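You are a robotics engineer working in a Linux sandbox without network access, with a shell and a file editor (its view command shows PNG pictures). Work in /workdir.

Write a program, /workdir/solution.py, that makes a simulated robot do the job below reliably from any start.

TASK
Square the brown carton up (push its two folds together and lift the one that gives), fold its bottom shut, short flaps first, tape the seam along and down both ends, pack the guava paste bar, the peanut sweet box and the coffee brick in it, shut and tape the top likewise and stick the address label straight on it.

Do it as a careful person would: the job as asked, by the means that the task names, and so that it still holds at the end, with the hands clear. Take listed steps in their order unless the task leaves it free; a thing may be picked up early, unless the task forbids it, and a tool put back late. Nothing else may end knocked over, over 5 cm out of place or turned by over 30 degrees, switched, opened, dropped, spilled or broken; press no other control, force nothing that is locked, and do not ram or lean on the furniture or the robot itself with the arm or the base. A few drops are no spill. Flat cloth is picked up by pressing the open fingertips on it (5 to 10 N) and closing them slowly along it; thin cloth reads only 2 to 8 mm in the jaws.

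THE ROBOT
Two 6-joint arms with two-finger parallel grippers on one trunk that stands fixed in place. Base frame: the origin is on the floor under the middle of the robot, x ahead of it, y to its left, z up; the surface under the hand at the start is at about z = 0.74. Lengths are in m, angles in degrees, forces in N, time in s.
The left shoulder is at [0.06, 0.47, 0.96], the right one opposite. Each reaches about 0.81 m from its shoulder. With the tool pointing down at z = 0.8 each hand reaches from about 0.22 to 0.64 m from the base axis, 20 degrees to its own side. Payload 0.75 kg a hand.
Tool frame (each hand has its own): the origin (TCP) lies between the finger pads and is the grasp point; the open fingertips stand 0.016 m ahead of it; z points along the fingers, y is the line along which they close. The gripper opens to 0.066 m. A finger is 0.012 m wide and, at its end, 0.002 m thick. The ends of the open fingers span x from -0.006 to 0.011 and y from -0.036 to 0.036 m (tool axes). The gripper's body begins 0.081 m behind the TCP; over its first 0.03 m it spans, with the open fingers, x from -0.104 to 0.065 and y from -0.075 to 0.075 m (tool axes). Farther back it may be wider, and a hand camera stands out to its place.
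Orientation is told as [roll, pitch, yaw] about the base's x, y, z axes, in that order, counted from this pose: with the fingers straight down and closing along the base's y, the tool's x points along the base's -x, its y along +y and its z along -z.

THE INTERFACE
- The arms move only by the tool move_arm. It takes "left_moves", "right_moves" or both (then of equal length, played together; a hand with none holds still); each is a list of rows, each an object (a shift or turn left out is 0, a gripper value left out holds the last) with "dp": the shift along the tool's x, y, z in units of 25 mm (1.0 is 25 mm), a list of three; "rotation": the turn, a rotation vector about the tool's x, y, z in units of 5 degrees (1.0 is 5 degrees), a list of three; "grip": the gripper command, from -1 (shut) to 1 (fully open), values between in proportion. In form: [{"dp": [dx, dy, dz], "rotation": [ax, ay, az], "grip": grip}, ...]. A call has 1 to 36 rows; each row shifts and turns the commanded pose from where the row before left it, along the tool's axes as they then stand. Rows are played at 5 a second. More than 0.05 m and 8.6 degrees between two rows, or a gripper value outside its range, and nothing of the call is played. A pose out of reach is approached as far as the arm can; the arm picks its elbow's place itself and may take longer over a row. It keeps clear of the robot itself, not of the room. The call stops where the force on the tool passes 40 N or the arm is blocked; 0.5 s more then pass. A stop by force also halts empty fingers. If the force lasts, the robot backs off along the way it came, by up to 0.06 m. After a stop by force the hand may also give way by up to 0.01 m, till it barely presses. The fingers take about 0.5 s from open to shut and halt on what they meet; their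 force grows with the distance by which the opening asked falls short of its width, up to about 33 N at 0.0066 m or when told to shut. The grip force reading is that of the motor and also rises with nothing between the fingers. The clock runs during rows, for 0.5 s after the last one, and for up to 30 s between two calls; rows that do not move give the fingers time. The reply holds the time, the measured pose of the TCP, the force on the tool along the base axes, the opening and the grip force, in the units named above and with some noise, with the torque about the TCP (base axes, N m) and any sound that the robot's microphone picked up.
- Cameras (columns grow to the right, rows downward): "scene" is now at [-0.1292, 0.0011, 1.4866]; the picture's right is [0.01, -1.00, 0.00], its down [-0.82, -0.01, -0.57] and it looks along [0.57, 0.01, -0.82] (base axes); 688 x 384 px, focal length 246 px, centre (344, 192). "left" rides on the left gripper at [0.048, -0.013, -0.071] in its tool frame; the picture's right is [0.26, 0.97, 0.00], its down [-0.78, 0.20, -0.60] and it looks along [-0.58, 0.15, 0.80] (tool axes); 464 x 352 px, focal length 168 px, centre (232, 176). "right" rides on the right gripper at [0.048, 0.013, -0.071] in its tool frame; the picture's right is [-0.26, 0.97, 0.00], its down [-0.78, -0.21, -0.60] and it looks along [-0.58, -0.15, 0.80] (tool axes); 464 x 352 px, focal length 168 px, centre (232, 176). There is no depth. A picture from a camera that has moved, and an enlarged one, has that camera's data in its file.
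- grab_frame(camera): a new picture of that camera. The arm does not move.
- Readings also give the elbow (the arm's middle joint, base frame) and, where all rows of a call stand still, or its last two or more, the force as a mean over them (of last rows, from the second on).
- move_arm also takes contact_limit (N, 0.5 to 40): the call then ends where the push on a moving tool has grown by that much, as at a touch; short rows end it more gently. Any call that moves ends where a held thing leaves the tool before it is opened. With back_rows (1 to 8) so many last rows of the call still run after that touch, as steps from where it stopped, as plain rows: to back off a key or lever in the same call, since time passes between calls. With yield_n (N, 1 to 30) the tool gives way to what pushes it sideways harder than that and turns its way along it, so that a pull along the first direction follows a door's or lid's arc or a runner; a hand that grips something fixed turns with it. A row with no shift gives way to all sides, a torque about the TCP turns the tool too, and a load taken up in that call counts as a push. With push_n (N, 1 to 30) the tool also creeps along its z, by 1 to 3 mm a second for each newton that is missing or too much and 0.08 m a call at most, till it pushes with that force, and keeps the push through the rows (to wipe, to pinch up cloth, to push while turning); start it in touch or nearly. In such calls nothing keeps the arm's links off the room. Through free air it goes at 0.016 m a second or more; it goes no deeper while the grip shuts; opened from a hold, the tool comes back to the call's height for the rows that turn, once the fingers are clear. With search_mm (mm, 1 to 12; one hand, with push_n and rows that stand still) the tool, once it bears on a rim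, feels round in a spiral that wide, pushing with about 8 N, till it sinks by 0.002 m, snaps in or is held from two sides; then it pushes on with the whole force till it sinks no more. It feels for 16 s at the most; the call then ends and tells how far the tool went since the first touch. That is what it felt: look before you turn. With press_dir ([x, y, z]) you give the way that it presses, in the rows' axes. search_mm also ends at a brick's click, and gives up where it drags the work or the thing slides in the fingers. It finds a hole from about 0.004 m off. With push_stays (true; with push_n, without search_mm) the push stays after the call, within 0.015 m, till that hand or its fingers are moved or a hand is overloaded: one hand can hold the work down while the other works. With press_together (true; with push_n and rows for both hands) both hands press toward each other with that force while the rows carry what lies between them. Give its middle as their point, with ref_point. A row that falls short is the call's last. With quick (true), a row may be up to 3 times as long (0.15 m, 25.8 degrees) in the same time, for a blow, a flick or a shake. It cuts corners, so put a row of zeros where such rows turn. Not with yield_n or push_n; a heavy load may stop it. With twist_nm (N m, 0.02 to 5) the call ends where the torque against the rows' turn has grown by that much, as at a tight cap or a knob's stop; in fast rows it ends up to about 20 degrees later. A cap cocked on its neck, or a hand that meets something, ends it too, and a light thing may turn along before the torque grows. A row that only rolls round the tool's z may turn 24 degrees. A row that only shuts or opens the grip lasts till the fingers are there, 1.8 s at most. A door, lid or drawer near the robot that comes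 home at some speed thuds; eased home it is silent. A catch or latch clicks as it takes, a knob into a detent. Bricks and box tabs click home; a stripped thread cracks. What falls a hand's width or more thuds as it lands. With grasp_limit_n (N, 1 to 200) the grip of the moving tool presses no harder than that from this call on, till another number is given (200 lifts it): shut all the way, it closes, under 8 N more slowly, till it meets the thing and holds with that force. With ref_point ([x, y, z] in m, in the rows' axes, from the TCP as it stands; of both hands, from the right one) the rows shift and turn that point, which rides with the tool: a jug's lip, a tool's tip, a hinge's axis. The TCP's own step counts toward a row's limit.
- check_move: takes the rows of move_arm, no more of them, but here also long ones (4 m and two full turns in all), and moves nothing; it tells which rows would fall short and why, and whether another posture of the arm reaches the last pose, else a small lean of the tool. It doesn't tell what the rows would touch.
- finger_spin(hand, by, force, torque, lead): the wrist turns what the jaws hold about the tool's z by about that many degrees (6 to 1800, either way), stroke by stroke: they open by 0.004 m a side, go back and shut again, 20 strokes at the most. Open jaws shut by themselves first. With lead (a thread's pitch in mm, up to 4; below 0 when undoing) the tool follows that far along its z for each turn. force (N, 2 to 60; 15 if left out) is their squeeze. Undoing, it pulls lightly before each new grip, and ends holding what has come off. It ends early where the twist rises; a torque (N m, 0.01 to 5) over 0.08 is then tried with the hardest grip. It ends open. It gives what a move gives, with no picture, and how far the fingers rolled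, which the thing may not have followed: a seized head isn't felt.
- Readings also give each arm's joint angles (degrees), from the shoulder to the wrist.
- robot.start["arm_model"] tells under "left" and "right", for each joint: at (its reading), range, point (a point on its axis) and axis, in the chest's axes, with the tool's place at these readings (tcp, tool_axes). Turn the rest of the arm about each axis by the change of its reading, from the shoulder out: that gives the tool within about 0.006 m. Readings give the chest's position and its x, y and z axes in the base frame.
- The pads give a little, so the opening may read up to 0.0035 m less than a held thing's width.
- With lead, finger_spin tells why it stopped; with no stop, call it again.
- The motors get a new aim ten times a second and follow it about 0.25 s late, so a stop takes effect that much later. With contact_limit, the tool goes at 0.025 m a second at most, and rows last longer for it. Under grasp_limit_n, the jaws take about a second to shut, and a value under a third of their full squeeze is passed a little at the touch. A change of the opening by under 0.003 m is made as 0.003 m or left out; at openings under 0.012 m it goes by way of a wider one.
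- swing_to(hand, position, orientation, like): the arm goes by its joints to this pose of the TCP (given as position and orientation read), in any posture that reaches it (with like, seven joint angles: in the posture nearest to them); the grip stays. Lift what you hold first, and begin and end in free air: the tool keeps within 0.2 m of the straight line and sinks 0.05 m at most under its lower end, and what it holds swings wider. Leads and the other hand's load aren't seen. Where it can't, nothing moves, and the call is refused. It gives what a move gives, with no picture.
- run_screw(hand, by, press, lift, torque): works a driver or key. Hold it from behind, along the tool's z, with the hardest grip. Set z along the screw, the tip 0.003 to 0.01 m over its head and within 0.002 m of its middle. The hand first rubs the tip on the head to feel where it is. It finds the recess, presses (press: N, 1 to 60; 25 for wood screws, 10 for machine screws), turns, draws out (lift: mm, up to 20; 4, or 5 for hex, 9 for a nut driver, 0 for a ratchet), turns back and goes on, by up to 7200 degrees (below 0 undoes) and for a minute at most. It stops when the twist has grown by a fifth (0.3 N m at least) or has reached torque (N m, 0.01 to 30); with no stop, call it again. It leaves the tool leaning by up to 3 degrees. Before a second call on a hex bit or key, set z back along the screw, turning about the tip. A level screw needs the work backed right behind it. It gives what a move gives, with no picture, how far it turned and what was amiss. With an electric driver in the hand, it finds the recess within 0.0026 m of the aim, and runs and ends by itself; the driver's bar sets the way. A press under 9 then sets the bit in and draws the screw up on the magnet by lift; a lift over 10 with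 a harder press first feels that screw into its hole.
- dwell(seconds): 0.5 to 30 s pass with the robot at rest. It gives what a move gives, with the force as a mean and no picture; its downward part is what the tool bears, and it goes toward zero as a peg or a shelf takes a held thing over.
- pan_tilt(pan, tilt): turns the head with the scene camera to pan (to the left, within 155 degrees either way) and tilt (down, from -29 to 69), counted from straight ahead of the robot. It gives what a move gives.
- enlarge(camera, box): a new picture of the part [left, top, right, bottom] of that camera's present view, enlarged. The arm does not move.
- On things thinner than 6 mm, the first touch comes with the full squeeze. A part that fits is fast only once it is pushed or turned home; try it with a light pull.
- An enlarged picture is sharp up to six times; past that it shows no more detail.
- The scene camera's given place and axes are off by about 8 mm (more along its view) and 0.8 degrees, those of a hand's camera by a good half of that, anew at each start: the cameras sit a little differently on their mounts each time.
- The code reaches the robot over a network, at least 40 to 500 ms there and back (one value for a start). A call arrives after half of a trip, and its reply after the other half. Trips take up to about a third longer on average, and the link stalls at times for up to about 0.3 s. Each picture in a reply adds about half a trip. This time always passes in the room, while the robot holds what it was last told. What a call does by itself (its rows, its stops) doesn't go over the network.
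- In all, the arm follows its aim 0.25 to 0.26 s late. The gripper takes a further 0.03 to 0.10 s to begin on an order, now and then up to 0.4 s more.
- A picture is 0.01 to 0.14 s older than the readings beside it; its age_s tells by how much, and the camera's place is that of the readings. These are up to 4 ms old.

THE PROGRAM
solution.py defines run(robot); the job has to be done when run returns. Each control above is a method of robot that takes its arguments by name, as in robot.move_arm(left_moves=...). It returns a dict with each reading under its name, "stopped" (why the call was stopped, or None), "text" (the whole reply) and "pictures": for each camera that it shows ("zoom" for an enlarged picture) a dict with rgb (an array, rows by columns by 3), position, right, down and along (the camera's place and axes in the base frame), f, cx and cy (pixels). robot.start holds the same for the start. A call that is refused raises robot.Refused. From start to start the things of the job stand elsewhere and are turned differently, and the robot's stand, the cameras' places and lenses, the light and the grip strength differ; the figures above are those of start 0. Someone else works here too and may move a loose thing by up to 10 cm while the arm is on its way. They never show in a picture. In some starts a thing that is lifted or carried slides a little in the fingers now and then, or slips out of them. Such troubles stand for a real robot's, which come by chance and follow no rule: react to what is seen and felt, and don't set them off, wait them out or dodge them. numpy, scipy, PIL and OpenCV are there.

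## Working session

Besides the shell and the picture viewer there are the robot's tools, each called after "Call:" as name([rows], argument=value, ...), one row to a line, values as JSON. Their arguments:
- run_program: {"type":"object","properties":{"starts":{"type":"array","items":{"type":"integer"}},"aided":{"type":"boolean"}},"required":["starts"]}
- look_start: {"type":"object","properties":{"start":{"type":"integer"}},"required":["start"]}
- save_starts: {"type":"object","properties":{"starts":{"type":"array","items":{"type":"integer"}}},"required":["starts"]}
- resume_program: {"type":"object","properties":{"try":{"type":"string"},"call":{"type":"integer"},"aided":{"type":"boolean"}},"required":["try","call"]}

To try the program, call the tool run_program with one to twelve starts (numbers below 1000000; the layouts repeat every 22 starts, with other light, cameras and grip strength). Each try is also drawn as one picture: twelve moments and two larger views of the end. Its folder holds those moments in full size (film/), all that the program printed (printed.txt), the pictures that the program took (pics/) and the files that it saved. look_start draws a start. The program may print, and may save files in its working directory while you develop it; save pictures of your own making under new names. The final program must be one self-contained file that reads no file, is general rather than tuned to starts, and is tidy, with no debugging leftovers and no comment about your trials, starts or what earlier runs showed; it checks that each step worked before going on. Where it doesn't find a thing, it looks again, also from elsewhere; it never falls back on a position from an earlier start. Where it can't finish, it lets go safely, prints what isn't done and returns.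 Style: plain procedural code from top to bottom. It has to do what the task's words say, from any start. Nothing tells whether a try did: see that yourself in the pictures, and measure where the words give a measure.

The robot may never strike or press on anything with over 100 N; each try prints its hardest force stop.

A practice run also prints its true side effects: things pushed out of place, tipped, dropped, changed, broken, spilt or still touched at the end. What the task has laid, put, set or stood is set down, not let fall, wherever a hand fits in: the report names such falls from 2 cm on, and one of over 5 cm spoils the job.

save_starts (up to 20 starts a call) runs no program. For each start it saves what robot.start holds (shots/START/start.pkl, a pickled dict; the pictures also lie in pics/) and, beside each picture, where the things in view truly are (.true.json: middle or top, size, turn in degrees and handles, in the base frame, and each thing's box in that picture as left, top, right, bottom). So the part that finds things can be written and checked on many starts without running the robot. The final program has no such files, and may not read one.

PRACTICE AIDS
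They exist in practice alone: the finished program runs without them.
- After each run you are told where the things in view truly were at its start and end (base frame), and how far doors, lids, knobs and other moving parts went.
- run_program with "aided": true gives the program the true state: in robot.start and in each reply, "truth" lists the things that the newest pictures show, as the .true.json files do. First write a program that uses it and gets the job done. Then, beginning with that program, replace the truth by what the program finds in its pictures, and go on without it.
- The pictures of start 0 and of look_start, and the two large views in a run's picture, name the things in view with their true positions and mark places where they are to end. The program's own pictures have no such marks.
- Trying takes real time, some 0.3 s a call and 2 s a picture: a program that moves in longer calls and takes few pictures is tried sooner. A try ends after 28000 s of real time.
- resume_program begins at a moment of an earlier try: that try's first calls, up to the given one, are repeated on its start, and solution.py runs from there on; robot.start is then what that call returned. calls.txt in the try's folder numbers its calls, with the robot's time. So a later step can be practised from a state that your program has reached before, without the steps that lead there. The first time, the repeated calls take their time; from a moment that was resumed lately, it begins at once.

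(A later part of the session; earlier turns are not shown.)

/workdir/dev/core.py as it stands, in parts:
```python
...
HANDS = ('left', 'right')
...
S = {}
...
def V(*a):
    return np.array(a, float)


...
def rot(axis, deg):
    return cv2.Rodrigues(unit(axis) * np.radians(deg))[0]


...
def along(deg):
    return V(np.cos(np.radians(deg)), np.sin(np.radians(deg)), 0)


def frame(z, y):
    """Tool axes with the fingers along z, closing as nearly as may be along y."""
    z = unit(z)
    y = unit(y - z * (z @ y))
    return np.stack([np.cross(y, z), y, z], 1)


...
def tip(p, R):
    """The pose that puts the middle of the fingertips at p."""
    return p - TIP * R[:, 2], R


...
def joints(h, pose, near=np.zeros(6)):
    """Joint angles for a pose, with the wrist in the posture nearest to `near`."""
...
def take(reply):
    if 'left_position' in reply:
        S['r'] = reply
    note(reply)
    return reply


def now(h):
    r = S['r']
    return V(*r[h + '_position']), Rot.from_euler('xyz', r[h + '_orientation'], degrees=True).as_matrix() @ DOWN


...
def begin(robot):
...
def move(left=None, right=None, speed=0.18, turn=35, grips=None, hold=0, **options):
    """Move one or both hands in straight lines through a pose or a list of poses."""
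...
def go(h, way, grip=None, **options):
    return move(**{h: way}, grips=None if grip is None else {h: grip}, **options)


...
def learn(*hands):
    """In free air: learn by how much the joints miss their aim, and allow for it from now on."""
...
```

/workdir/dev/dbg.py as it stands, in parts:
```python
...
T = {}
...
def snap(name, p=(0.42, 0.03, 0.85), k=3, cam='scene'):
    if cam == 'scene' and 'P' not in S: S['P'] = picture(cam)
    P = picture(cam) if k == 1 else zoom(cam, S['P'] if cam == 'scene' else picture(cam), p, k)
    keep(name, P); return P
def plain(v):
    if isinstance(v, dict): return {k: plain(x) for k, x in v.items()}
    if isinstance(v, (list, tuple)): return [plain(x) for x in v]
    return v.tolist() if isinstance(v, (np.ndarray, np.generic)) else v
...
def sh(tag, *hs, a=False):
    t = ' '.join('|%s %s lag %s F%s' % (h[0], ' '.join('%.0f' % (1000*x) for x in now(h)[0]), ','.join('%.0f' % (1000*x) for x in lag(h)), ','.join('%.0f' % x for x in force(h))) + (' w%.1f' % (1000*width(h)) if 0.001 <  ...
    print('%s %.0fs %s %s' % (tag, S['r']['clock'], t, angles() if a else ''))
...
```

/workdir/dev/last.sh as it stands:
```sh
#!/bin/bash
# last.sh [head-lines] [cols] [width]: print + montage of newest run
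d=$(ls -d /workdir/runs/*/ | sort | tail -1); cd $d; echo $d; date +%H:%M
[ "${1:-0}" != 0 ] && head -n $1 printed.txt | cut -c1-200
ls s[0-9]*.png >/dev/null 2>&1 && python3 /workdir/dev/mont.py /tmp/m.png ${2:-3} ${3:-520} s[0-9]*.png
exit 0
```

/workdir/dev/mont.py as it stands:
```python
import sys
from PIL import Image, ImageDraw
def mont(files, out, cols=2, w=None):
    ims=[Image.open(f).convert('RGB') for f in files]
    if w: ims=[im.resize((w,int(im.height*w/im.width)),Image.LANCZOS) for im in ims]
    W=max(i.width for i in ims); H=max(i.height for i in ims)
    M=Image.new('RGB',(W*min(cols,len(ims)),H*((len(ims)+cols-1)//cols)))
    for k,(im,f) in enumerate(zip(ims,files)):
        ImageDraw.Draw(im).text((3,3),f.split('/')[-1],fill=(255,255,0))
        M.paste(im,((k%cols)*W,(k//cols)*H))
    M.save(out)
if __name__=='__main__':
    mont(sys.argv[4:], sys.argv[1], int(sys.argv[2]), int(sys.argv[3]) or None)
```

Call:
run_program(starts=[5], aided=true)

```text
start 5: the program ran to its end; ended at 58 s after 38 calls; force stops 2, the hardest at 40 N; side effects: none; picture: runs/011_start5/film.png
truly, at the start (base frame, m): brown carton middle [0.386, 0.149, 0.742], turned -90.0 degrees; guava paste bar middle [0.328, 0.419, 0.759], turned 126.0 degrees; brown carton inside top [0.342, 0.149, 0.828], turned -90.0 degrees; peanut sweet box middle [0.555, 0.333, 0.759], turned -58.0 degrees; coffee brick middle [0.679, 0.294, 0.761], turned -110.0 degrees; address label middle [0.41, -0.486, 0.815], turned -89.0 degrees; brown carton left wall middle [0.386, 0.184, 0.749], turned to 2.0 degrees (shut 90.0, open 0.0); brown carton left top flap middle [0.476, 0.185, 0.749], turned to 0.0 degrees (shut 90.0, open 0.0); brown carton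 left bottom flap middle [0.296, 0.184, 0.749], turned to 0.0 degrees (shut 90.0, open 0.0); brown carton back bottom flap middle [0.293, -0.021, 0.752], turned to 0.0 degrees (shut 90.0, open 0.0); brown carton front top flap middle [0.48, 0.149, 0.742], turned to 0.0 degrees (shut 90.0, open 0.0); brown carton back wall middle [0.387, -0.021, 0.752], turned to 178.0 degrees (shut 90.0, open 0.0); brown carton front bottom flap middle [0.293, 0.148, 0.742], turned to 0.0 degrees (shut 90.0, open 0.0); brown carton back top flap middle [0.481, -0.02, 0.752], turned to 0.0 degrees (shut 90.0, open 0.0)
truly, at the end (base frame, m): brown carton middle [0.421, 0.157, 0.742], turned -90.0 degrees; guava paste bar middle [0.328, 0.42, 0.759], turned 126.0 degrees; brown carton inside top [0.376, 0.157, 0.828], turned -90.0 degrees; peanut sweet box middle [0.564, 0.341, 0.759], turned -48.0 degrees; coffee brick middle [0.679, 0.294, 0.761], turned -110.0 degrees; address label middle [0.41, -0.486, 0.815], turned -89.0 degrees; brown carton left wall middle [0.421, 0.192, 0.749], turned to 2.0 degrees (shut 90.0, open 0.0); brown carton right wall middle [0.421, -0.048, 0.745], turned to 2.0 degrees (shut 90.0, open 0.0); brown carton left top flap middle [0.511, 0.192, 0.749], turned to 0.0 degrees (shut 90.0, open 0.0); brown carton back wall middle [0.421, -0.013, 0.752], turned to 178.0 degrees (shut 90.0, open 0.0); brown carton left bottom flap middle [0.331, 0.192, 0.749], turned to 0.0 degrees (shut 90.0, open 0.0); brown carton right bottom flap middle [0.332, -0.049, 0.745], turned to 0.0 degrees (shut 90.0, open 0.0); brown carton back top flap middle [0.515, -0.013, 0.752], turned to 0.1 degrees (shut 90.0, open 0.0); red tape gun middle [0.495, -0.309, 0.769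], turned -5.0 degrees; brown carton front top flap middle [0.515, 0.157, 0.742], turned to 0.3 degrees (shut 90.0, open 0.0); brown carton back bottom flap middle [0.328, -0.013, 0.751], turned to 0.1 degrees (shut 90.0, open 0.0)
truly, parts that move: brown carton left wall turns from 90 (shut) to 0 (open) degrees: 2 at the start, 2 to 4.5 on the way, 2 at the end; brown carton left top flap turns from 90 (shut) to 0 (open) degrees: 0 at the start, 0 to 0 on the way, 0 at the end; brown carton left bottom flap turns from 90 (shut) to 0 (open) degrees: 0 at the start, 0 to 0.1 on the way, 0 at the end; brown carton back bottom flap turns from 90 (shut) to 0 (open) degrees: 0 at the start, 0 to 0.1 on the way, 0.1 at the end; brown carton front top flap turns from 90 (shut) to 0 (open) degrees: 0 at the start, 0 to 0.3 on the way, 0.3 at the end; brown carton back wall turns from 90 (shut) to 0 (open) degrees: 178 at the start, 175.5 to 178 on the way, 178 at the end; brown carton front bottom flap turns from 90 (shut) to 0 (open) degrees: 0 at the start, 0 to 0.3 on the way, 0.2 at the end; brown carton back top flap turns from 90 (shut) to 0 (open) degrees: 0 at the start, 0 to 0.1 on the way, 0.1 at the end
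x15 table 6s |l 384 289 756 lag 3,-1,0 F-10,4,14 |r 386 -162 755 lag 1,2,2 F-5,-6,7 
touch 8s |l 391 285 757 lag -4,-12,-0 F-18,14,21 |r 388 -143 756 lag -1,-2,0 F-6,-5,1 
in 9s |l 393 284 757 lag -6,-21,-0 F-16,18,19 |r 390 -140 754 lag -3,5,2 F-6,-9,2 lw=2 in[347, 157, 829] -92.0
       2.0
  stop: row 2 (left hand): passed its limit at 40 N 
in 10s |l 393 284 757 lag 0,0,0 F-4,2,8 |r 391 -140 754 lag 0,0,0 F-2,-1,6 lw=2 in[347, 157, 830] -92.0
       2.0
in 11s |l 407 284 759 lag -14,-10,-2 F-6,10,3 |r 403 -137 774 lag -12,7,-5 F1,-7,-6 lw=2 in[359, 164, 835] -92.0
       2.0
in 12s |l 411 285 758 lag -18,-21,-1 F-9,15,4 |r 410 -136 773 lag -19,16,-3 F-6,-18,3 lw=2 in[365, 165, 834] -91.0
       2.0
in 13s |l 413 285 757 lag -20,-31,-1 F-9,21,9 |r 416 -136 772 lag -25,25,-3 F-8,-24,3 lw=2 in[368, 165, 833] -91.0
       2.0
x35 table 24s |l 406 303 757 lag -4,1,-0 F-5,2,4 |r 397 -151 759 lag -3,-3,-2 F-4,-2,4 
touch 25s |l 406 288 757 lag -4,1,-0 F-5,4,5 |r 397 -139 757 lag -4,-0,0 F-5,-5,3 
in 26s |l 407 288 757 lag -6,-9,0 F-8,12,12 |r 404 -138 756 lag -11,10,1 F-8,-14,7 lw=2 in[357, 161, 828] -92.0
       2.0
in 27s |l 411 288 757 lag -10,-19,0 F-10,18,15 |r 413 -138 756 lag -19,19,1 F-8,-20,13 lw=2 in[361, 162, 828] -91.0
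       2.0
in 29s |l 416 287 757 lag -16,-28,-0 F-10,23,19 |r 419 -138 764 lag -24,30,8 F1,-18,-7 lw=4 in[367, 160, 828] -91.0
       4.5
in 30s |l 421 286 758 lag -21,-37,-1 F-13,28,22 |r 426 -139 764 lag -31,40,8 F-7,-27,5 lw=4 in[372, 160, 828] -91.0
       4.3
  stop: row 2 (left hand): passed its limit at 40 N 
in 31s |l 426 286 758 lag 0,0,0 F-1,0,2 |r 433 -140 762 lag 0,0,0 F2,1,-2 lw=3 in[378, 159, 828] -91.0
       3.4
y30 table 44s |l 425 300 756 lag 1,1,-1 F-4,1,3 |r 419 -152 754 lag -1,-2,0 F-4,-3,4 
touch 45s |l 426 286 755 lag -1,0,-1 F-5,2,5 |r 420 -138 753 lag -2,-2,1 F-5,-4,3 
in 46s |l 430 286 755 lag -5,-10,-1 F-6,6,2 |r 426 -136 751 lag -8,7,3 F-5,-9,3 lw=2 in[382, 159, 829] -90.0
       2.0
in 47s |l 434 286 754 lag -9,-20,-0 F-6,12,4 |r 431 -135 751 lag -13,16,3 F-7,-15,5 lw=2 in[386, 160, 829] -90.0
       2.0
in 48s |l 439 286 754 lag -14,-30,1 F-8,17,4 |r 438 -136 763 lag -20,26,6 F-0,-14,-8 lw=2 in[392, 162, 832] -90.0
       2.0
in 49s |l 444 286 754 lag -19,-40,0 F-7,21,8 |r 446 -135 761 lag -27,36,9 F-7,-24,3 lw=2 in[397, 161, 831] -89.0
       2.0
in 50s |l 449 286 754 lag -24,-50,1 F-8,25,8 |r 453 -135 760 lag -35,46,9 F-8,-27,2 lw=2 in[403, 161, 831] -89.0
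       2.0
```

```bash
cd /workdir/dev
cat >> dbg.py <<'EOF'
LOG = []
def rec(tag=''):
    LOG.append(plain({'tag': tag, **{h: {'qc': joints(h, S['cmd'][h], S['q'][h]), 'qg': S['q'][h], 'qm': joints(h, now(h), S['q'][h]), 'w': S['r'][h + '_force'] + S['r'][h + '_moment']} for h in HANDS}}))
    json.dump(LOG, open('log.json', 'w'))
def carton_truth():
    u = along(T['inside']['yaw'] + 90)
    return V(*T['inside']['top'][:2], 0.74) + 0.045 * u, u, np.cross(Z, u)
EOF
cat > e5.py <<'EOF'
def run(robot):
    begin(robot)
    take(robot.pan_tilt(pan=0,tilt=48))
    c,u,v=carton_truth()
    RL=frame(rot(u,-30)@-Z,u); RR=frame(rot(u,35)@-Z,-u)
    L=lambda p: tip(p,RL); Rr=lambda p: tip(p,RR)
    move(left=[L(c+0.15*v+0.1*Z),L(c+0.15*v+0.03*Z)], right=[Rr(c-0.305*v+0.1*Z),Rr(c-0.305*v+0.03*Z)], grips={'left':1,'right':1})
    learn(*HANDS)
    pl=c+0.123*v+0.004*Z; pr=c-0.295*v+0.004*Z
    move(left=[L(pl+0.027*v),L(pl)],right=[Rr(pr-0.01*v),Rr(pr)],speed=0.04); sh('touch',*HANDS,a=True); rec()
    dl=-0.03*v-0.015*u; dr=0.03*v-0.018*u
    for k in (0.33,0.66,1):
        move(left=L(pl+k*dl),right=Rr(pr+k*dr),speed=0.04); rec()
    sh('pushed',*HANDS,a=True)
    for th,k in [(5,1),(10,0.8),(15,0.6),(25,0.3),(40,0.1),(60,0),(75,0),(90,0)]:
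        t=np.radians(th)
        move(left=L(pl+k*dl),right=Rr(pr+k*dr+0.17*(v*(1-np.cos(t))+Z*np.sin(t))-Z*min(0.02,th*0.0003)),speed=0.05); sh('arc%d'%th,*HANDS,a=True); rec()
        if th in (25,90): snap('arc')
    p1,R1=S['goal']['right']
    for d in [0.0,0.03,0.06,0.09]:
        go('right',(p1+d*v-Z*(0.17-np.sqrt(0.17**2-d*d)),R1),speed=0.05); sh('over','right',a=True)
        go('right',(p1-0.12*v-0.06*Z,R1),speed=0.08); sh('free',a=True)
        take(robot.dwell(seconds=3)); sh('later',a=True)
    snap('end')
EOF
cat core.py dbg.py e5.py > ../solution.py
```

```text
(no output)
```

Call:
run_program(starts=[5], aided=true)

```text
start 5: the program ran to its end; ended at 60 s after 30 calls; force stops 1, the hardest at 40 N; side effects: none; picture: runs/012_start5/film.png
truly, at the start (base frame, m): brown carton middle [0.386, 0.149, 0.742], turned -90.0 degrees; guava paste bar middle [0.328, 0.419, 0.759], turned 126.0 degrees; brown carton inside top [0.342, 0.149, 0.828], turned -90.0 degrees; peanut sweet box middle [0.555, 0.333, 0.759], turned -58.0 degrees; coffee brick middle [0.679, 0.294, 0.761], turned -110.0 degrees; address label middle [0.41, -0.486, 0.815], turned -89.0 degrees; brown carton left wall middle [0.386, 0.184, 0.749], turned to 2.0 degrees (shut 90.0, open 0.0); brown carton left top flap middle [0.476, 0.185, 0.749], turned to 0.0 degrees (shut 90.0, open 0.0); brown carton left bottom flap middle [0.296, 0.184, 0.749], turned to 0.0 degrees (shut 90.0, open 0.0); brown carton back bottom flap middle [0.293, -0.021, 0.752], turned to 0.0 degrees (shut 90.0, open 0.0); brown carton front top flap middle [0.48, 0.149, 0.742], turned to 0.0 degrees (shut 90.0, open 0.0); brown carton back wall middle [0.387, -0.021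, 0.752], turned to 178.0 degrees (shut 90.0, open 0.0); brown carton front bottom flap middle [0.293, 0.148, 0.742], turned to 0.0 degrees (shut 90.0, open 0.0); brown carton back top flap middle [0.481, -0.02, 0.752], turned to 0.0 degrees (shut 90.0, open 0.0)
truly, at the end (base frame, m): brown carton middle [0.393, 0.178, 0.742], turned -93.0 degrees; guava paste bar middle [0.328, 0.419, 0.759], turned 126.0 degrees; brown carton inside top [0.349, 0.18, 0.828], turned -93.0 degrees; peanut sweet box middle [0.555, 0.333, 0.759], turned -58.0 degrees; coffee brick middle [0.679, 0.294, 0.761], turned -110.0 degrees; address label middle [0.41, -0.486, 0.815], turned -89.0 degrees; brown carton left wall middle [0.395, 0.223, 0.784], turned to 26.7 degrees (shut 90.0, open 0.0); brown carton left top flap middle [0.485, 0.218, 0.784], turned to 0.0 degrees (shut 90.0, open 0.0); brown carton right wall middle [0.383, -0.019, 0.78], turned to 26.7 degrees (shut 90.0, open 0.0); brown carton back wall middle [0.385, 0.026, 0.822], turned to 153.3 degrees (shut 90.0, open 0.0); brown carton right top flap middle [0.473, -0.023, 0.78], turned to -0.0 degrees (shut 90.0, open 0.0); brown carton left bottom flap middle [0.306, 0.227, 0.784], turned to 0.0 degrees (shut 90.0, open 0.0); brown carton back top flap middle [0.479, 0.022, 0.822], turned to 0.0 degrees (shut 90.0, open 0.0); brown carton front top flap middle [0.487, 0.173, 0.743], turned to 1.2 degrees (shut 90.0, open 0.0); brown carton right bottom flap middle [0.293, -0.014, 0.78], turned to -0.0 degrees (shut 90.0, open 0.0); brown carton front bottom flap middle [0.299, 0.183, 0.742], turned to 0.8 degrees (shut 90.0, open 0.0)
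truly, parts that move: brown carton left wall turns from 90 (shut) to 0 (open) degrees: 2 at the start, 2 to 87.9 on the way, 26.7 at the end; brown carton left top flap turns from 90 (shut) to 0 (open) degrees: 0 at the start, 0 to 0 on the way, 0 at the end; brown carton left bottom flap turns from 90 (shut) to 0 (open) degrees: 0 at the start, 0 to 0 on the way, 0 at the end; brown carton back bottom flap turns from 90 (shut) to 0 (open) degrees: 0 at the start, 0 to 0 on the way, 0 at the end; brown carton front top flap turns from 90 (shut) to 0 (open) degrees: 0 at the start, 0 to 1.9 on the way, 1.2 at the end; brown carton back wall turns from 90 (shut) to 0 (open) degrees: 178 at the start, 92.1 to 178 on the way, 153.3 at the end; brown carton front bottom flap turns from 90 (shut) to 0 (open) degrees: 0 at the start, 0 to 0.8 on the way, 0.8 at the end; brown carton back top flap turns from 90 (shut) to 0 (open) degrees: 0 at the start, 0 to 0 on the way, 0 at the end
touch 7s |l 392 280 757 lag -5,-0,0 F-5,1,3 |r 389 -152 757 lag -2,-3,-0 F-4,-4,4 lw=2 in[342, 149, 828] -90.0
pushed 10s |l 389 277 760 lag -17,-28,-2 F2,21,7 |r 394 -149 756 lag -25,24,1 F-5,-24,18 lw=2 in[340, 148, 829] -89.0
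arc5 11s |l 388 275 760 lag -16,-25,-2 F3,16,4 |r 391 -148 764 lag -22,24,6 F7,-11,-8 lw=2 in[340, 151, 830] -89.0
arc10 12s |l 387 273 762 lag -12,-17,-4 F-4,11,6 |r 389 -146 778 lag -17,18,5 F5,-8,-6 lw=10 in[339, 150, 828] -90.0
arc15 13s |l 388 272 762 lag -10,-10,-4 F-8,10,9 |r 389 -144 793 lag -13,13,3 F-1,-9,-6 lw=12 in[339, 152, 831] -90.0
arc25 14s |l 388 272 761 lag -6,-2,-4 F-9,6,11 |r 393 -140 820 lag -11,10,1 F-1,-6,-5 lw=12 in[340, 158, 838] -89.0
arc40 16s |l 389 274 761 lag -3,2,-3 F-10,6,17 |r 395 -119 854 lag -10,6,-0 F1,-5,-4 lw=33 in[342, 154, 833] -89.0
arc60 18s |l 391 281 758 lag -4,-1,-1 F-6,4,9 |r 395 -74 888 lag -8,5,-2 F-4,-10,4 lw=56 in[342, 150, 828] -89.0
arc75 19s |l 392 283 757 lag -5,-3,1 F-4,4,4 |r 398 -33 909 lag -11,4,-8 F-4,-10,7 lw=72 in[342, 150, 828] -89.0
arc90 21s |l 399 296 757 lag -12,-16,1 F-5,14,7 |r 404 2 916 lag -17,13,-9 F-10,-22,12 lw=83 in[347, 154, 829] -89.0
over 22s |r 404 3 916 lag -17,13,-9 F-9,-22,12 lw=83 rw=83 in[348, 154, 829] -89.0
free 24s  lw=39 rw=39 in[346, 155, 829] -89.0
later 28s  lw=39 rw=39 in[346, 155, 830] -89.0
over 32s |r 429 16 918 lag -42,29,-14 F-8,-31,16 ftf=1 lw=86 rw=86 in[356, 161, 831] -91.0
free 34s  ftf=1 lw=38 rw=38 in[342, 160, 829] -93.0
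later 38s  ftf=1 lw=38 rw=38 in[342, 159, 829] -93.0
  stop: row 18 (right hand): passed its limit at 40 N 
over 42s |r 435 17 918 lag 0,0,0 F6,5,3 ftf=2 lw=88 rw=88 in[349, 162, 832] -94.0
free 45s  ftf=1 lw=27 rw=27 in[349, 180, 828] -93.0
later 48s  ftf=1 lw=27 rw=27 in[349, 180, 828] -93.0
over 53s |r 388 109 899 lag -1,-4,-18 F-8,-12,-1 ftf=1 lw=27 rw=27 in[349, 180, 828] -93.0
free 57s  ftf=1 lw=27 rw=27 in[349, 180, 828] -93.0
later 60s  ftf=1 lw=27 rw=27 in[349, 180, 828] -93.0
```

```bash
/workdir/dev/last.sh 0
```

```text
/workdir/runs/012_start5/
02:28
```

View /tmp/m.png

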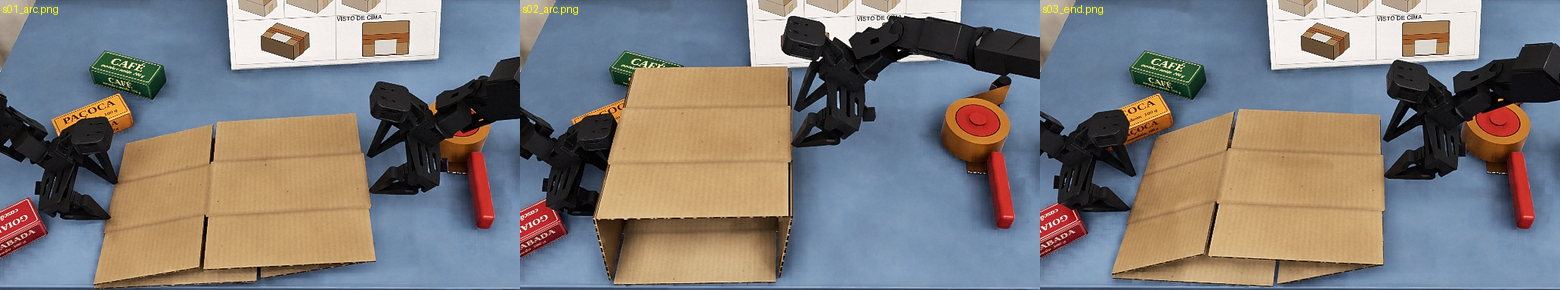

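```bash
cd /workdir; ls; ls dev; cat dev/core.py
```

```text
dev
pics
runs
shots
solution.py
start0
core.py
dbg.py
e1.py
e2.py
e3.py
e4.py
e5.py
e6.py
fit1.py
fit2.py
last.sh
lib0.py
lib1.py
mont.py
import re
import numpy as np
import cv2
from scipy.spatial.transform import Rotation as Rot

X, Y, Z = np.eye(3)
DOWN = np.diag([-1.0, 1.0, -1.0])
HANDS = ('left', 'right')
SHOULDER = {'left': np.array([0.06, 0.47, 0.96]), 'right': np.array([0.06, -0.47, 0.96])}
TABLE = 0.74
TIP = 0.0155
S = {}


class Trouble(Exception):
    """A step could not be done."""


# ---------------------------------------------------------------- geometry

def V(*a):
    return np.array(a, float)


def unit(v):
    return np.asarray(v, float) / np.linalg.norm(v)


def rot(axis, deg):
    return cv2.Rodrigues(unit(axis) * np.radians(deg))[0]


def rotvec(R):
    return Rot.from_matrix(R).as_rotvec(degrees=True)


def wrap(a, period=360.0):
    return (a + period / 2) % period - period / 2


def heading(v):
    return np.degrees(np.arctan2(v[1], v[0]))


def along(deg):
    return V(np.cos(np.radians(deg)), np.sin(np.radians(deg)), 0)


def frame(z, y):
    """Tool axes with the fingers along z, closing as nearly as may be along y."""
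    z = unit(z)
    y = unit(y - z * (z @ y))
    return np.stack([np.cross(y, z), y, z], 1)


def aim(azimuth, tilt, roll=0.0):
    """Tool axes with the fingers tilted from straight down toward the azimuth."""
    return rot(Z, azimuth) @ rot(Y, -tilt) @ DOWN @ rot(Z, roll)


def tip(p, R):
    """The pose that puts the middle of the fingertips at p."""
    return p - TIP * R[:, 2], R


def between(a, b, t):
    return a[0] + (b[0] - a[0]) * t, a[1] @ Rot.from_rotvec(rotvec(a[1].T @ b[1]) * t, degrees=True).as_matrix()


def forward(h, q):
    """Pose of the TCP at the joint angles q."""
    R, p = rot(Z, q[0]) @ rot(Y, q[1]), SHOULDER[h]
    p = p + R @ V(0.06, 0, 0.3)
    R = R @ rot(Y, q[2])
    p = p + 0.3 * R[:, 2]
    R = R @ rot(Z, q[3]) @ rot(Y, q[4]) @ rot(Z, q[5])
    return p + 0.2 * R[:, 2], R


def joints(h, pose, near=np.zeros(6)):
    """Joint angles for a pose, with the wrist in the posture nearest to `near`."""
    p, R = pose
    w = p - 0.2 * R[:, 2] - SHOULDER[h]
    d = np.clip(np.linalg.norm(w), 0.05, 0.6055)
    lift = np.degrees(np.arctan2(np.hypot(w[0], w[1]), w[2]))
    upper = lift - np.degrees(np.arccos((0.0036 + d * d) / (0.61188 * d)))
    lower = lift + np.degrees(np.arccos((d * d - 0.0036) / (0.6 * d)))
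    M = (rot(Z, heading(w)) @ rot(Y, lower)).T @ R
    bend, a = np.degrees(np.arccos(np.clip(M[2, 2], -1, 1))), heading(M[:, 2])
    if abs(wrap(a - near[3])) > 90:
        a, bend = a + 180, -bend
    a = near[3] + wrap(a - near[3])
    roll = heading(((rot(Z, a) @ rot(Y, bend)).T @ M)[:, 0])
    return V(heading(w), upper - 11.31, lower - upper + 11.31, a, bend, near[5] + wrap(roll - near[5]))


def margin(h, pose, near=np.zeros(6)):
    """Degrees that the tightest joint has to spare at a pose."""
    q = joints(h, pose, near)
    return min(68 - q[1], q[2] - 24, 165 - q[2], 172 - abs(q[3]), 123 - q[4], q[4] + 100, 172 - abs(q[5]))


# ---------------------------------------------------------------- arms

def take(reply):
    if 'left_position' in reply:
        S['r'] = reply
    note(reply)
    return reply


def now(h):
    r = S['r']
    return V(*r[h + '_position']), Rot.from_euler('xyz', r[h + '_orientation'], degrees=True).as_matrix() @ DOWN


def force(h):
    return V(*S['r'][h + '_force'])


def width(h):
    return S['r'][h + '_gripper_width']


def read_joints(h):
    q = np.delete(S['r'][h + '_joint angles'], 2) * (V(-1, 1, 1, -1, 1, -1) if h == 'left' else 1)
    return joints(h, now(h), q)


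def lead(h, q):
    """What the command has to lie beyond the joint angles q, for sag and friction."""
    upper, hand = 0.306 * np.sin(np.radians(q[1] + 11.3)), 0.15 * np.sin(np.radians(q[1] + q[2] + q[4]))
    drag = V(0.15, 0.52 + 1.6 * max(upper, 0), 0.52, 0.22, 0.27, 0.25)
    sag = V(0, -0.45 - 3.3 * upper - 1.9 * hand, -0.4, 0, -0.15 - 1.6 * hand, 0)
    return drag * S['slip'][h] + sag + S['bias'][h]


def adopt(h):
    """Take the place where the hand is for the place where it should be."""
    S['goal'][h], S['q'][h] = now(h), read_joints(h)


def begin(robot):
    S.update(robot=robot, goal={}, q={}, cmd={}, slip={}, bias={})
    take(robot.start)
    for h in HANDS:
        S['slip'][h], S['bias'][h] = np.zeros(6), np.zeros(6)
        adopt(h)
        S['cmd'][h] = forward(h, S['q'][h] + lead(h, S['q'][h]))


def play(paths, grips, **options):
    """Play poses at five a second. Returns why it was cut short, or None."""
    for first in range(0, len(next(iter(paths.values()))), 36):
        sent, rows = {}, {}
        for h, path in paths.items():
            sent[h], rows[h + '_moves'] = [S['cmd'][h]], []
            for pose in path[first:first + 36]:
                q = joints(h, pose, S['q'][h])
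                check_reach(h, pose, q)
                S['slip'][h] = np.clip(S['slip'][h] + (q - S['q'][h]) / 0.2, -1, 1)
                (p, R), (p1, R1) = sent[h][-1], forward(h, q + lead(h, q))
                row = {'dp': (R.T @ (p1 - p) / 0.025).tolist(), 'rotation': (rotvec(R.T @ R1) / 5).tolist()}
                if h in grips:
                    row['grip'] = float(grips[h])
                rows[h + '_moves'].append(row)
                sent[h].append((p1, R1))
                S['q'][h], S['goal'][h], S['cmd'][h] = q, pose, (p1, R1)
        reply = take(S['robot'].move_arm(**rows, **options))
        why = reply['stopped'] or next((key for key in reply if 'out of reach' in key), None)
        if why:
            said(why)
            row = re.search(r'row (\d+)', why)
            for h in paths:
                adopt(h)
                if not reply['stopped']:
                    S['cmd'][h] = forward(h, S['q'][h] + lead(h, S['q'][h]))
                elif row and "row's line" in why:
                    k = min(int(row.group(1)), len(sent[h]) - 1)
                    (a, _), (b, R) = sent[h][k - 1], sent[h][k]
                    S['cmd'][h] = a + (b - a) * ((now(h)[0] - a) @ (b - a)) / ((b - a) @ (b - a) + 1e-9), R
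                else:
                    S['cmd'][h] = now(h)
            return why
    return None


def move(left=None, right=None, speed=0.18, turn=35, grips=None, hold=0, **options):
    """Move one or both hands in straight lines through a pose or a list of poses."""
    ways = {h: w if isinstance(w, list) else [w] for h, w in zip(HANDS, (left, right)) if w is not None}
    paths, last = {h: [] for h in ways}, dict(S['goal'])
    for k in range(max(len(w) for w in ways.values())):
        goal = {h: w[min(k, len(w) - 1)] for h, w in ways.items()}
        n = max(max(np.linalg.norm(goal[h][0] - last[h][0]) / speed,
                    np.linalg.norm(rotvec(last[h][1].T @ goal[h][1])) / turn) for h in ways)
        n = max(1, int(np.ceil(5 * n - 1e-6)))
        for h in ways:
            paths[h] += [between(last[h], goal[h], (i + 1) / n) for i in range(n)]
        last.update(goal)
    return play({h: paths[h] + [last[h]] * hold for h in ways}, grips or {}, **options)


def go(h, way, grip=None, **options):
    return move(**{h: way}, grips=None if grip is None else {h: grip}, **options)


def shift(h, d, **options):
    return go(h, (S['goal'][h][0] + d, S['goal'][h][1]), **options)


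def grip(h, value, **options):
    return play({h: [S['goal'][h]]}, {h: value}, **options)


def learn(*hands):
    """In free air: learn by how much the joints miss their aim, and allow for it from now on."""
    for h in hands:
        miss = S['q'][h] - joints(h, now(h), S['q'][h])
        if abs(S['q'][h][4]) < 15:
            miss[5], miss[3] = miss[5] + miss[3], 0
        S['bias'][h] = np.clip(S['bias'][h] + miss, -5, 5)


def lag(h):
    """From where the hand is to where it should be."""
    return S['goal'][h][0] - now(h)[0]


# ---------------------------------------------------------------- cameras

def project(P, p):
    d = np.asarray(p, float) - P['position']
    z = d @ P['along']
    return np.stack([P['cx'] + P['f'] * (d @ P['right']) / z, P['cy'] + P['f'] * (d @ P['down']) / z], -1)


def picture(camera):
    return take(S['robot'].grab_frame(camera=camera))['pictures'][camera]


def zoom(camera, P, p, times):
    """An enlarged picture round the point p; P is the camera's whole view."""
    size = V(*P['rgb'].shape[1::-1])
    half = size / times / 2
    c = np.clip(project(P, p), half, size - half)
    return take(S['robot'].enlarge(camera=camera, box=[*map(float, c - half), *map(float, c + half)]))['pictures']['zoom']
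```

```bash
cd /workdir; cat dev/dbg.py; cat dev/e5.py; cat dev/last.sh; cat dev/mont.py; ls runs; ls runs/012_start5
```

```text
import json
np.set_printoptions(precision=4, suppress=True, linewidth=200)
T = {}
def note(r):
    for t in r.get('truth', []): T[t['name'].replace('brown carton ', '')] = dict(t, at=S['r']['clock'])
def said(why): print('  stop:', re.sub(r'stopped in |the force on the tool |; the commanded.*| by as much as was asked|\(the readings.*?\)', '', why))
def check_reach(h, pose, q):
    if margin(h, pose, q) < -3 and S.get('warned') != S['r']['clock']: print('  !reach', h, pose[0], q.round()); S['warned'] = S['r']['clock']
def snap(name, p=(0.42, 0.03, 0.85), k=3, cam='scene'):
    if cam == 'scene' and 'P' not in S: S['P'] = picture(cam)
    P = picture(cam) if k == 1 else zoom(cam, S['P'] if cam == 'scene' else picture(cam), p, k)
    keep(name, P); return P
def plain(v):
    if isinstance(v, dict): return {k: plain(x) for k, x in v.items()}
    if isinstance(v, (list, tuple)): return [plain(x) for x in v]
    return v.tolist() if isinstance(v, (np.ndarray, np.generic)) else v
def keep(name, P, **extra):
    S['n'] = S.get('n', 0) + 1
    cv2.imwrite('s%02d_%s.png' % (S['n'], name), P['rgb'][..., ::-1])
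    json.dump(plain({k: v for k, v in P.items() if k != 'rgb'} | {'truth': T, 'extra': extra, 'r': {k: v for k, v in S['r'].items() if k.startswith(('left', 'right', 'clock'))}}), open('s%02d_%s.json' % (S['n'], name), 'w'))
def sh(tag, *hs, a=False):
    t = ' '.join('|%s %s lag %s F%s' % (h[0], ' '.join('%.0f' % (1000*x) for x in now(h)[0]), ','.join('%.0f' % (1000*x) for x in lag(h)), ','.join('%.0f' % x for x in force(h))) + (' w%.1f' % (1000*width(h)) if 0.001 < width(h) < 0.064 else '') for h in hs)
    print('%s %.0fs %s %s' % (tag, S['r']['clock'], t, angles() if a else ''))
def angles():
    if not T: return ''
    return ' '.join('%s=%.0f' % (''.join(w[0] for w in k.split()), t['now']) for k, t in sorted(T.items(), key=lambda kv: kv[0].split()[::-1]) if 'now' in t and t['at'] == S['r']['clock'] and abs(t['now']) > 0.9 and k != 'back wall') + ' in%s %s' % ([round(1000*x) for x in T['inside']['top']], T['inside']['yaw'])
def lowest(h):
    p, R = now(h); w = width(h) / 2 + 0.002
    return min((p + R @ V(x, y, TIP))[2] for x in (-0.006, 0.006) for y in (-w, w))
LOG = []
def rec(tag=''):
    LOG.append(plain({'tag': tag, **{h: {'qc': joints(h, S['cmd'][h], S['q'][h]), 'qg': S['q'][h], 'qm': joints(h, now(h), S['q'][h]), 'w': S['r'][h + '_force'] + S['r'][h + '_moment']} for h in HANDS}}))
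    json.dump(LOG, open('log.json', 'w'))
def carton_truth():
    u = along(T['inside']['yaw'] + 90)
    return V(*T['inside']['top'][:2], 0.74) + 0.045 * u, u, np.cross(Z, u)
def run(robot):
    begin(robot)
    take(robot.pan_tilt(pan=0,tilt=48))
    c,u,v=carton_truth()
    RL=frame(rot(u,-30)@-Z,u); RR=frame(rot(u,35)@-Z,-u)
    L=lambda p: tip(p,RL); Rr=lambda p: tip(p,RR)
    move(left=[L(c+0.15*v+0.1*Z),L(c+0.15*v+0.03*Z)], right=[Rr(c-0.305*v+0.1*Z),Rr(c-0.305*v+0.03*Z)], grips={'left':1,'right':1})
    learn(*HANDS)
    pl=c+0.123*v+0.004*Z; pr=c-0.295*v+0.004*Z
    move(left=[L(pl+0.027*v),L(pl)],right=[Rr(pr-0.01*v),Rr(pr)],speed=0.04); sh('touch',*HANDS,a=True); rec()
    dl=-0.03*v-0.015*u; dr=0.03*v-0.018*u
    for k in (0.33,0.66,1):
        move(left=L(pl+k*dl),right=Rr(pr+k*dr),speed=0.04); rec()
    sh('pushed',*HANDS,a=True)
    for th,k in [(5,1),(10,0.8),(15,0.6),(25,0.3),(40,0.1),(60,0),(75,0),(90,0)]:
        t=np.radians(th)
        move(left=L(pl+k*dl),right=Rr(pr+k*dr+0.17*(v*(1-np.cos(t))+Z*np.sin(t))-Z*min(0.02,th*0.0003)),speed=0.05); sh('arc%d'%th,*HANDS,a=True); rec()
        if th in (25,90): snap('arc')
    p1,R1=S['goal']['right']
    for d in [0.0,0.03,0.06,0.09]:
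        go('right',(p1+d*v-Z*(0.17-np.sqrt(0.17**2-d*d)),R1),speed=0.05); sh('over','right',a=True)
        go('right',(p1-0.12*v-0.06*Z,R1),speed=0.08); sh('free',a=True)
        take(robot.dwell(seconds=3)); sh('later',a=True)
    snap('end')
#!/bin/bash
# last.sh [head-lines] [cols] [width]: print + montage of newest run
d=$(ls -d /workdir/runs/*/ | sort | tail -1); cd $d; echo $d; date +%H:%M
[ "${1:-0}" != 0 ] && head -n $1 printed.txt | cut -c1-200
ls s[0-9]*.png >/dev/null 2>&1 && python3 /workdir/dev/mont.py /tmp/m.png ${2:-3} ${3:-520} s[0-9]*.png
exit 0
import sys
from PIL import Image, ImageDraw
def mont(files, out, cols=2, w=None):
    ims=[Image.open(f).convert('RGB') for f in files]
    if w: ims=[im.resize((w,int(im.height*w/im.width)),Image.LANCZOS) for im in ims]
    W=max(i.width for i in ims); H=max(i.height for i in ims)
    M=Image.new('RGB',(W*min(cols,len(ims)),H*((len(ims)+cols-1)//cols)))
    for k,(im,f) in enumerate(zip(ims,files)):
        ImageDraw.Draw(im).text((3,3),f.split('/')[-1],fill=(255,255,0))
        M.paste(im,((k%cols)*W,(k//cols)*H))
    M.save(out)
if __name__=='__main__':
    mont(sys.argv[4:], sys.argv[1], int(sys.argv[2]), int(sys.argv[3]) or None)
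002_start0
003_start0
004_start0
005_start0
006_start0
007_start5
008_start5
009_start0
009_start5
009_start9
010_start13
011_start5
012_start5
calls.txt
film
film.png
log.json
pics
printed.txt
s01_arc.json
s01_arc.png
s02_arc.json
s02_arc.png
s03_end.json
s03_end.png
solution.py
```

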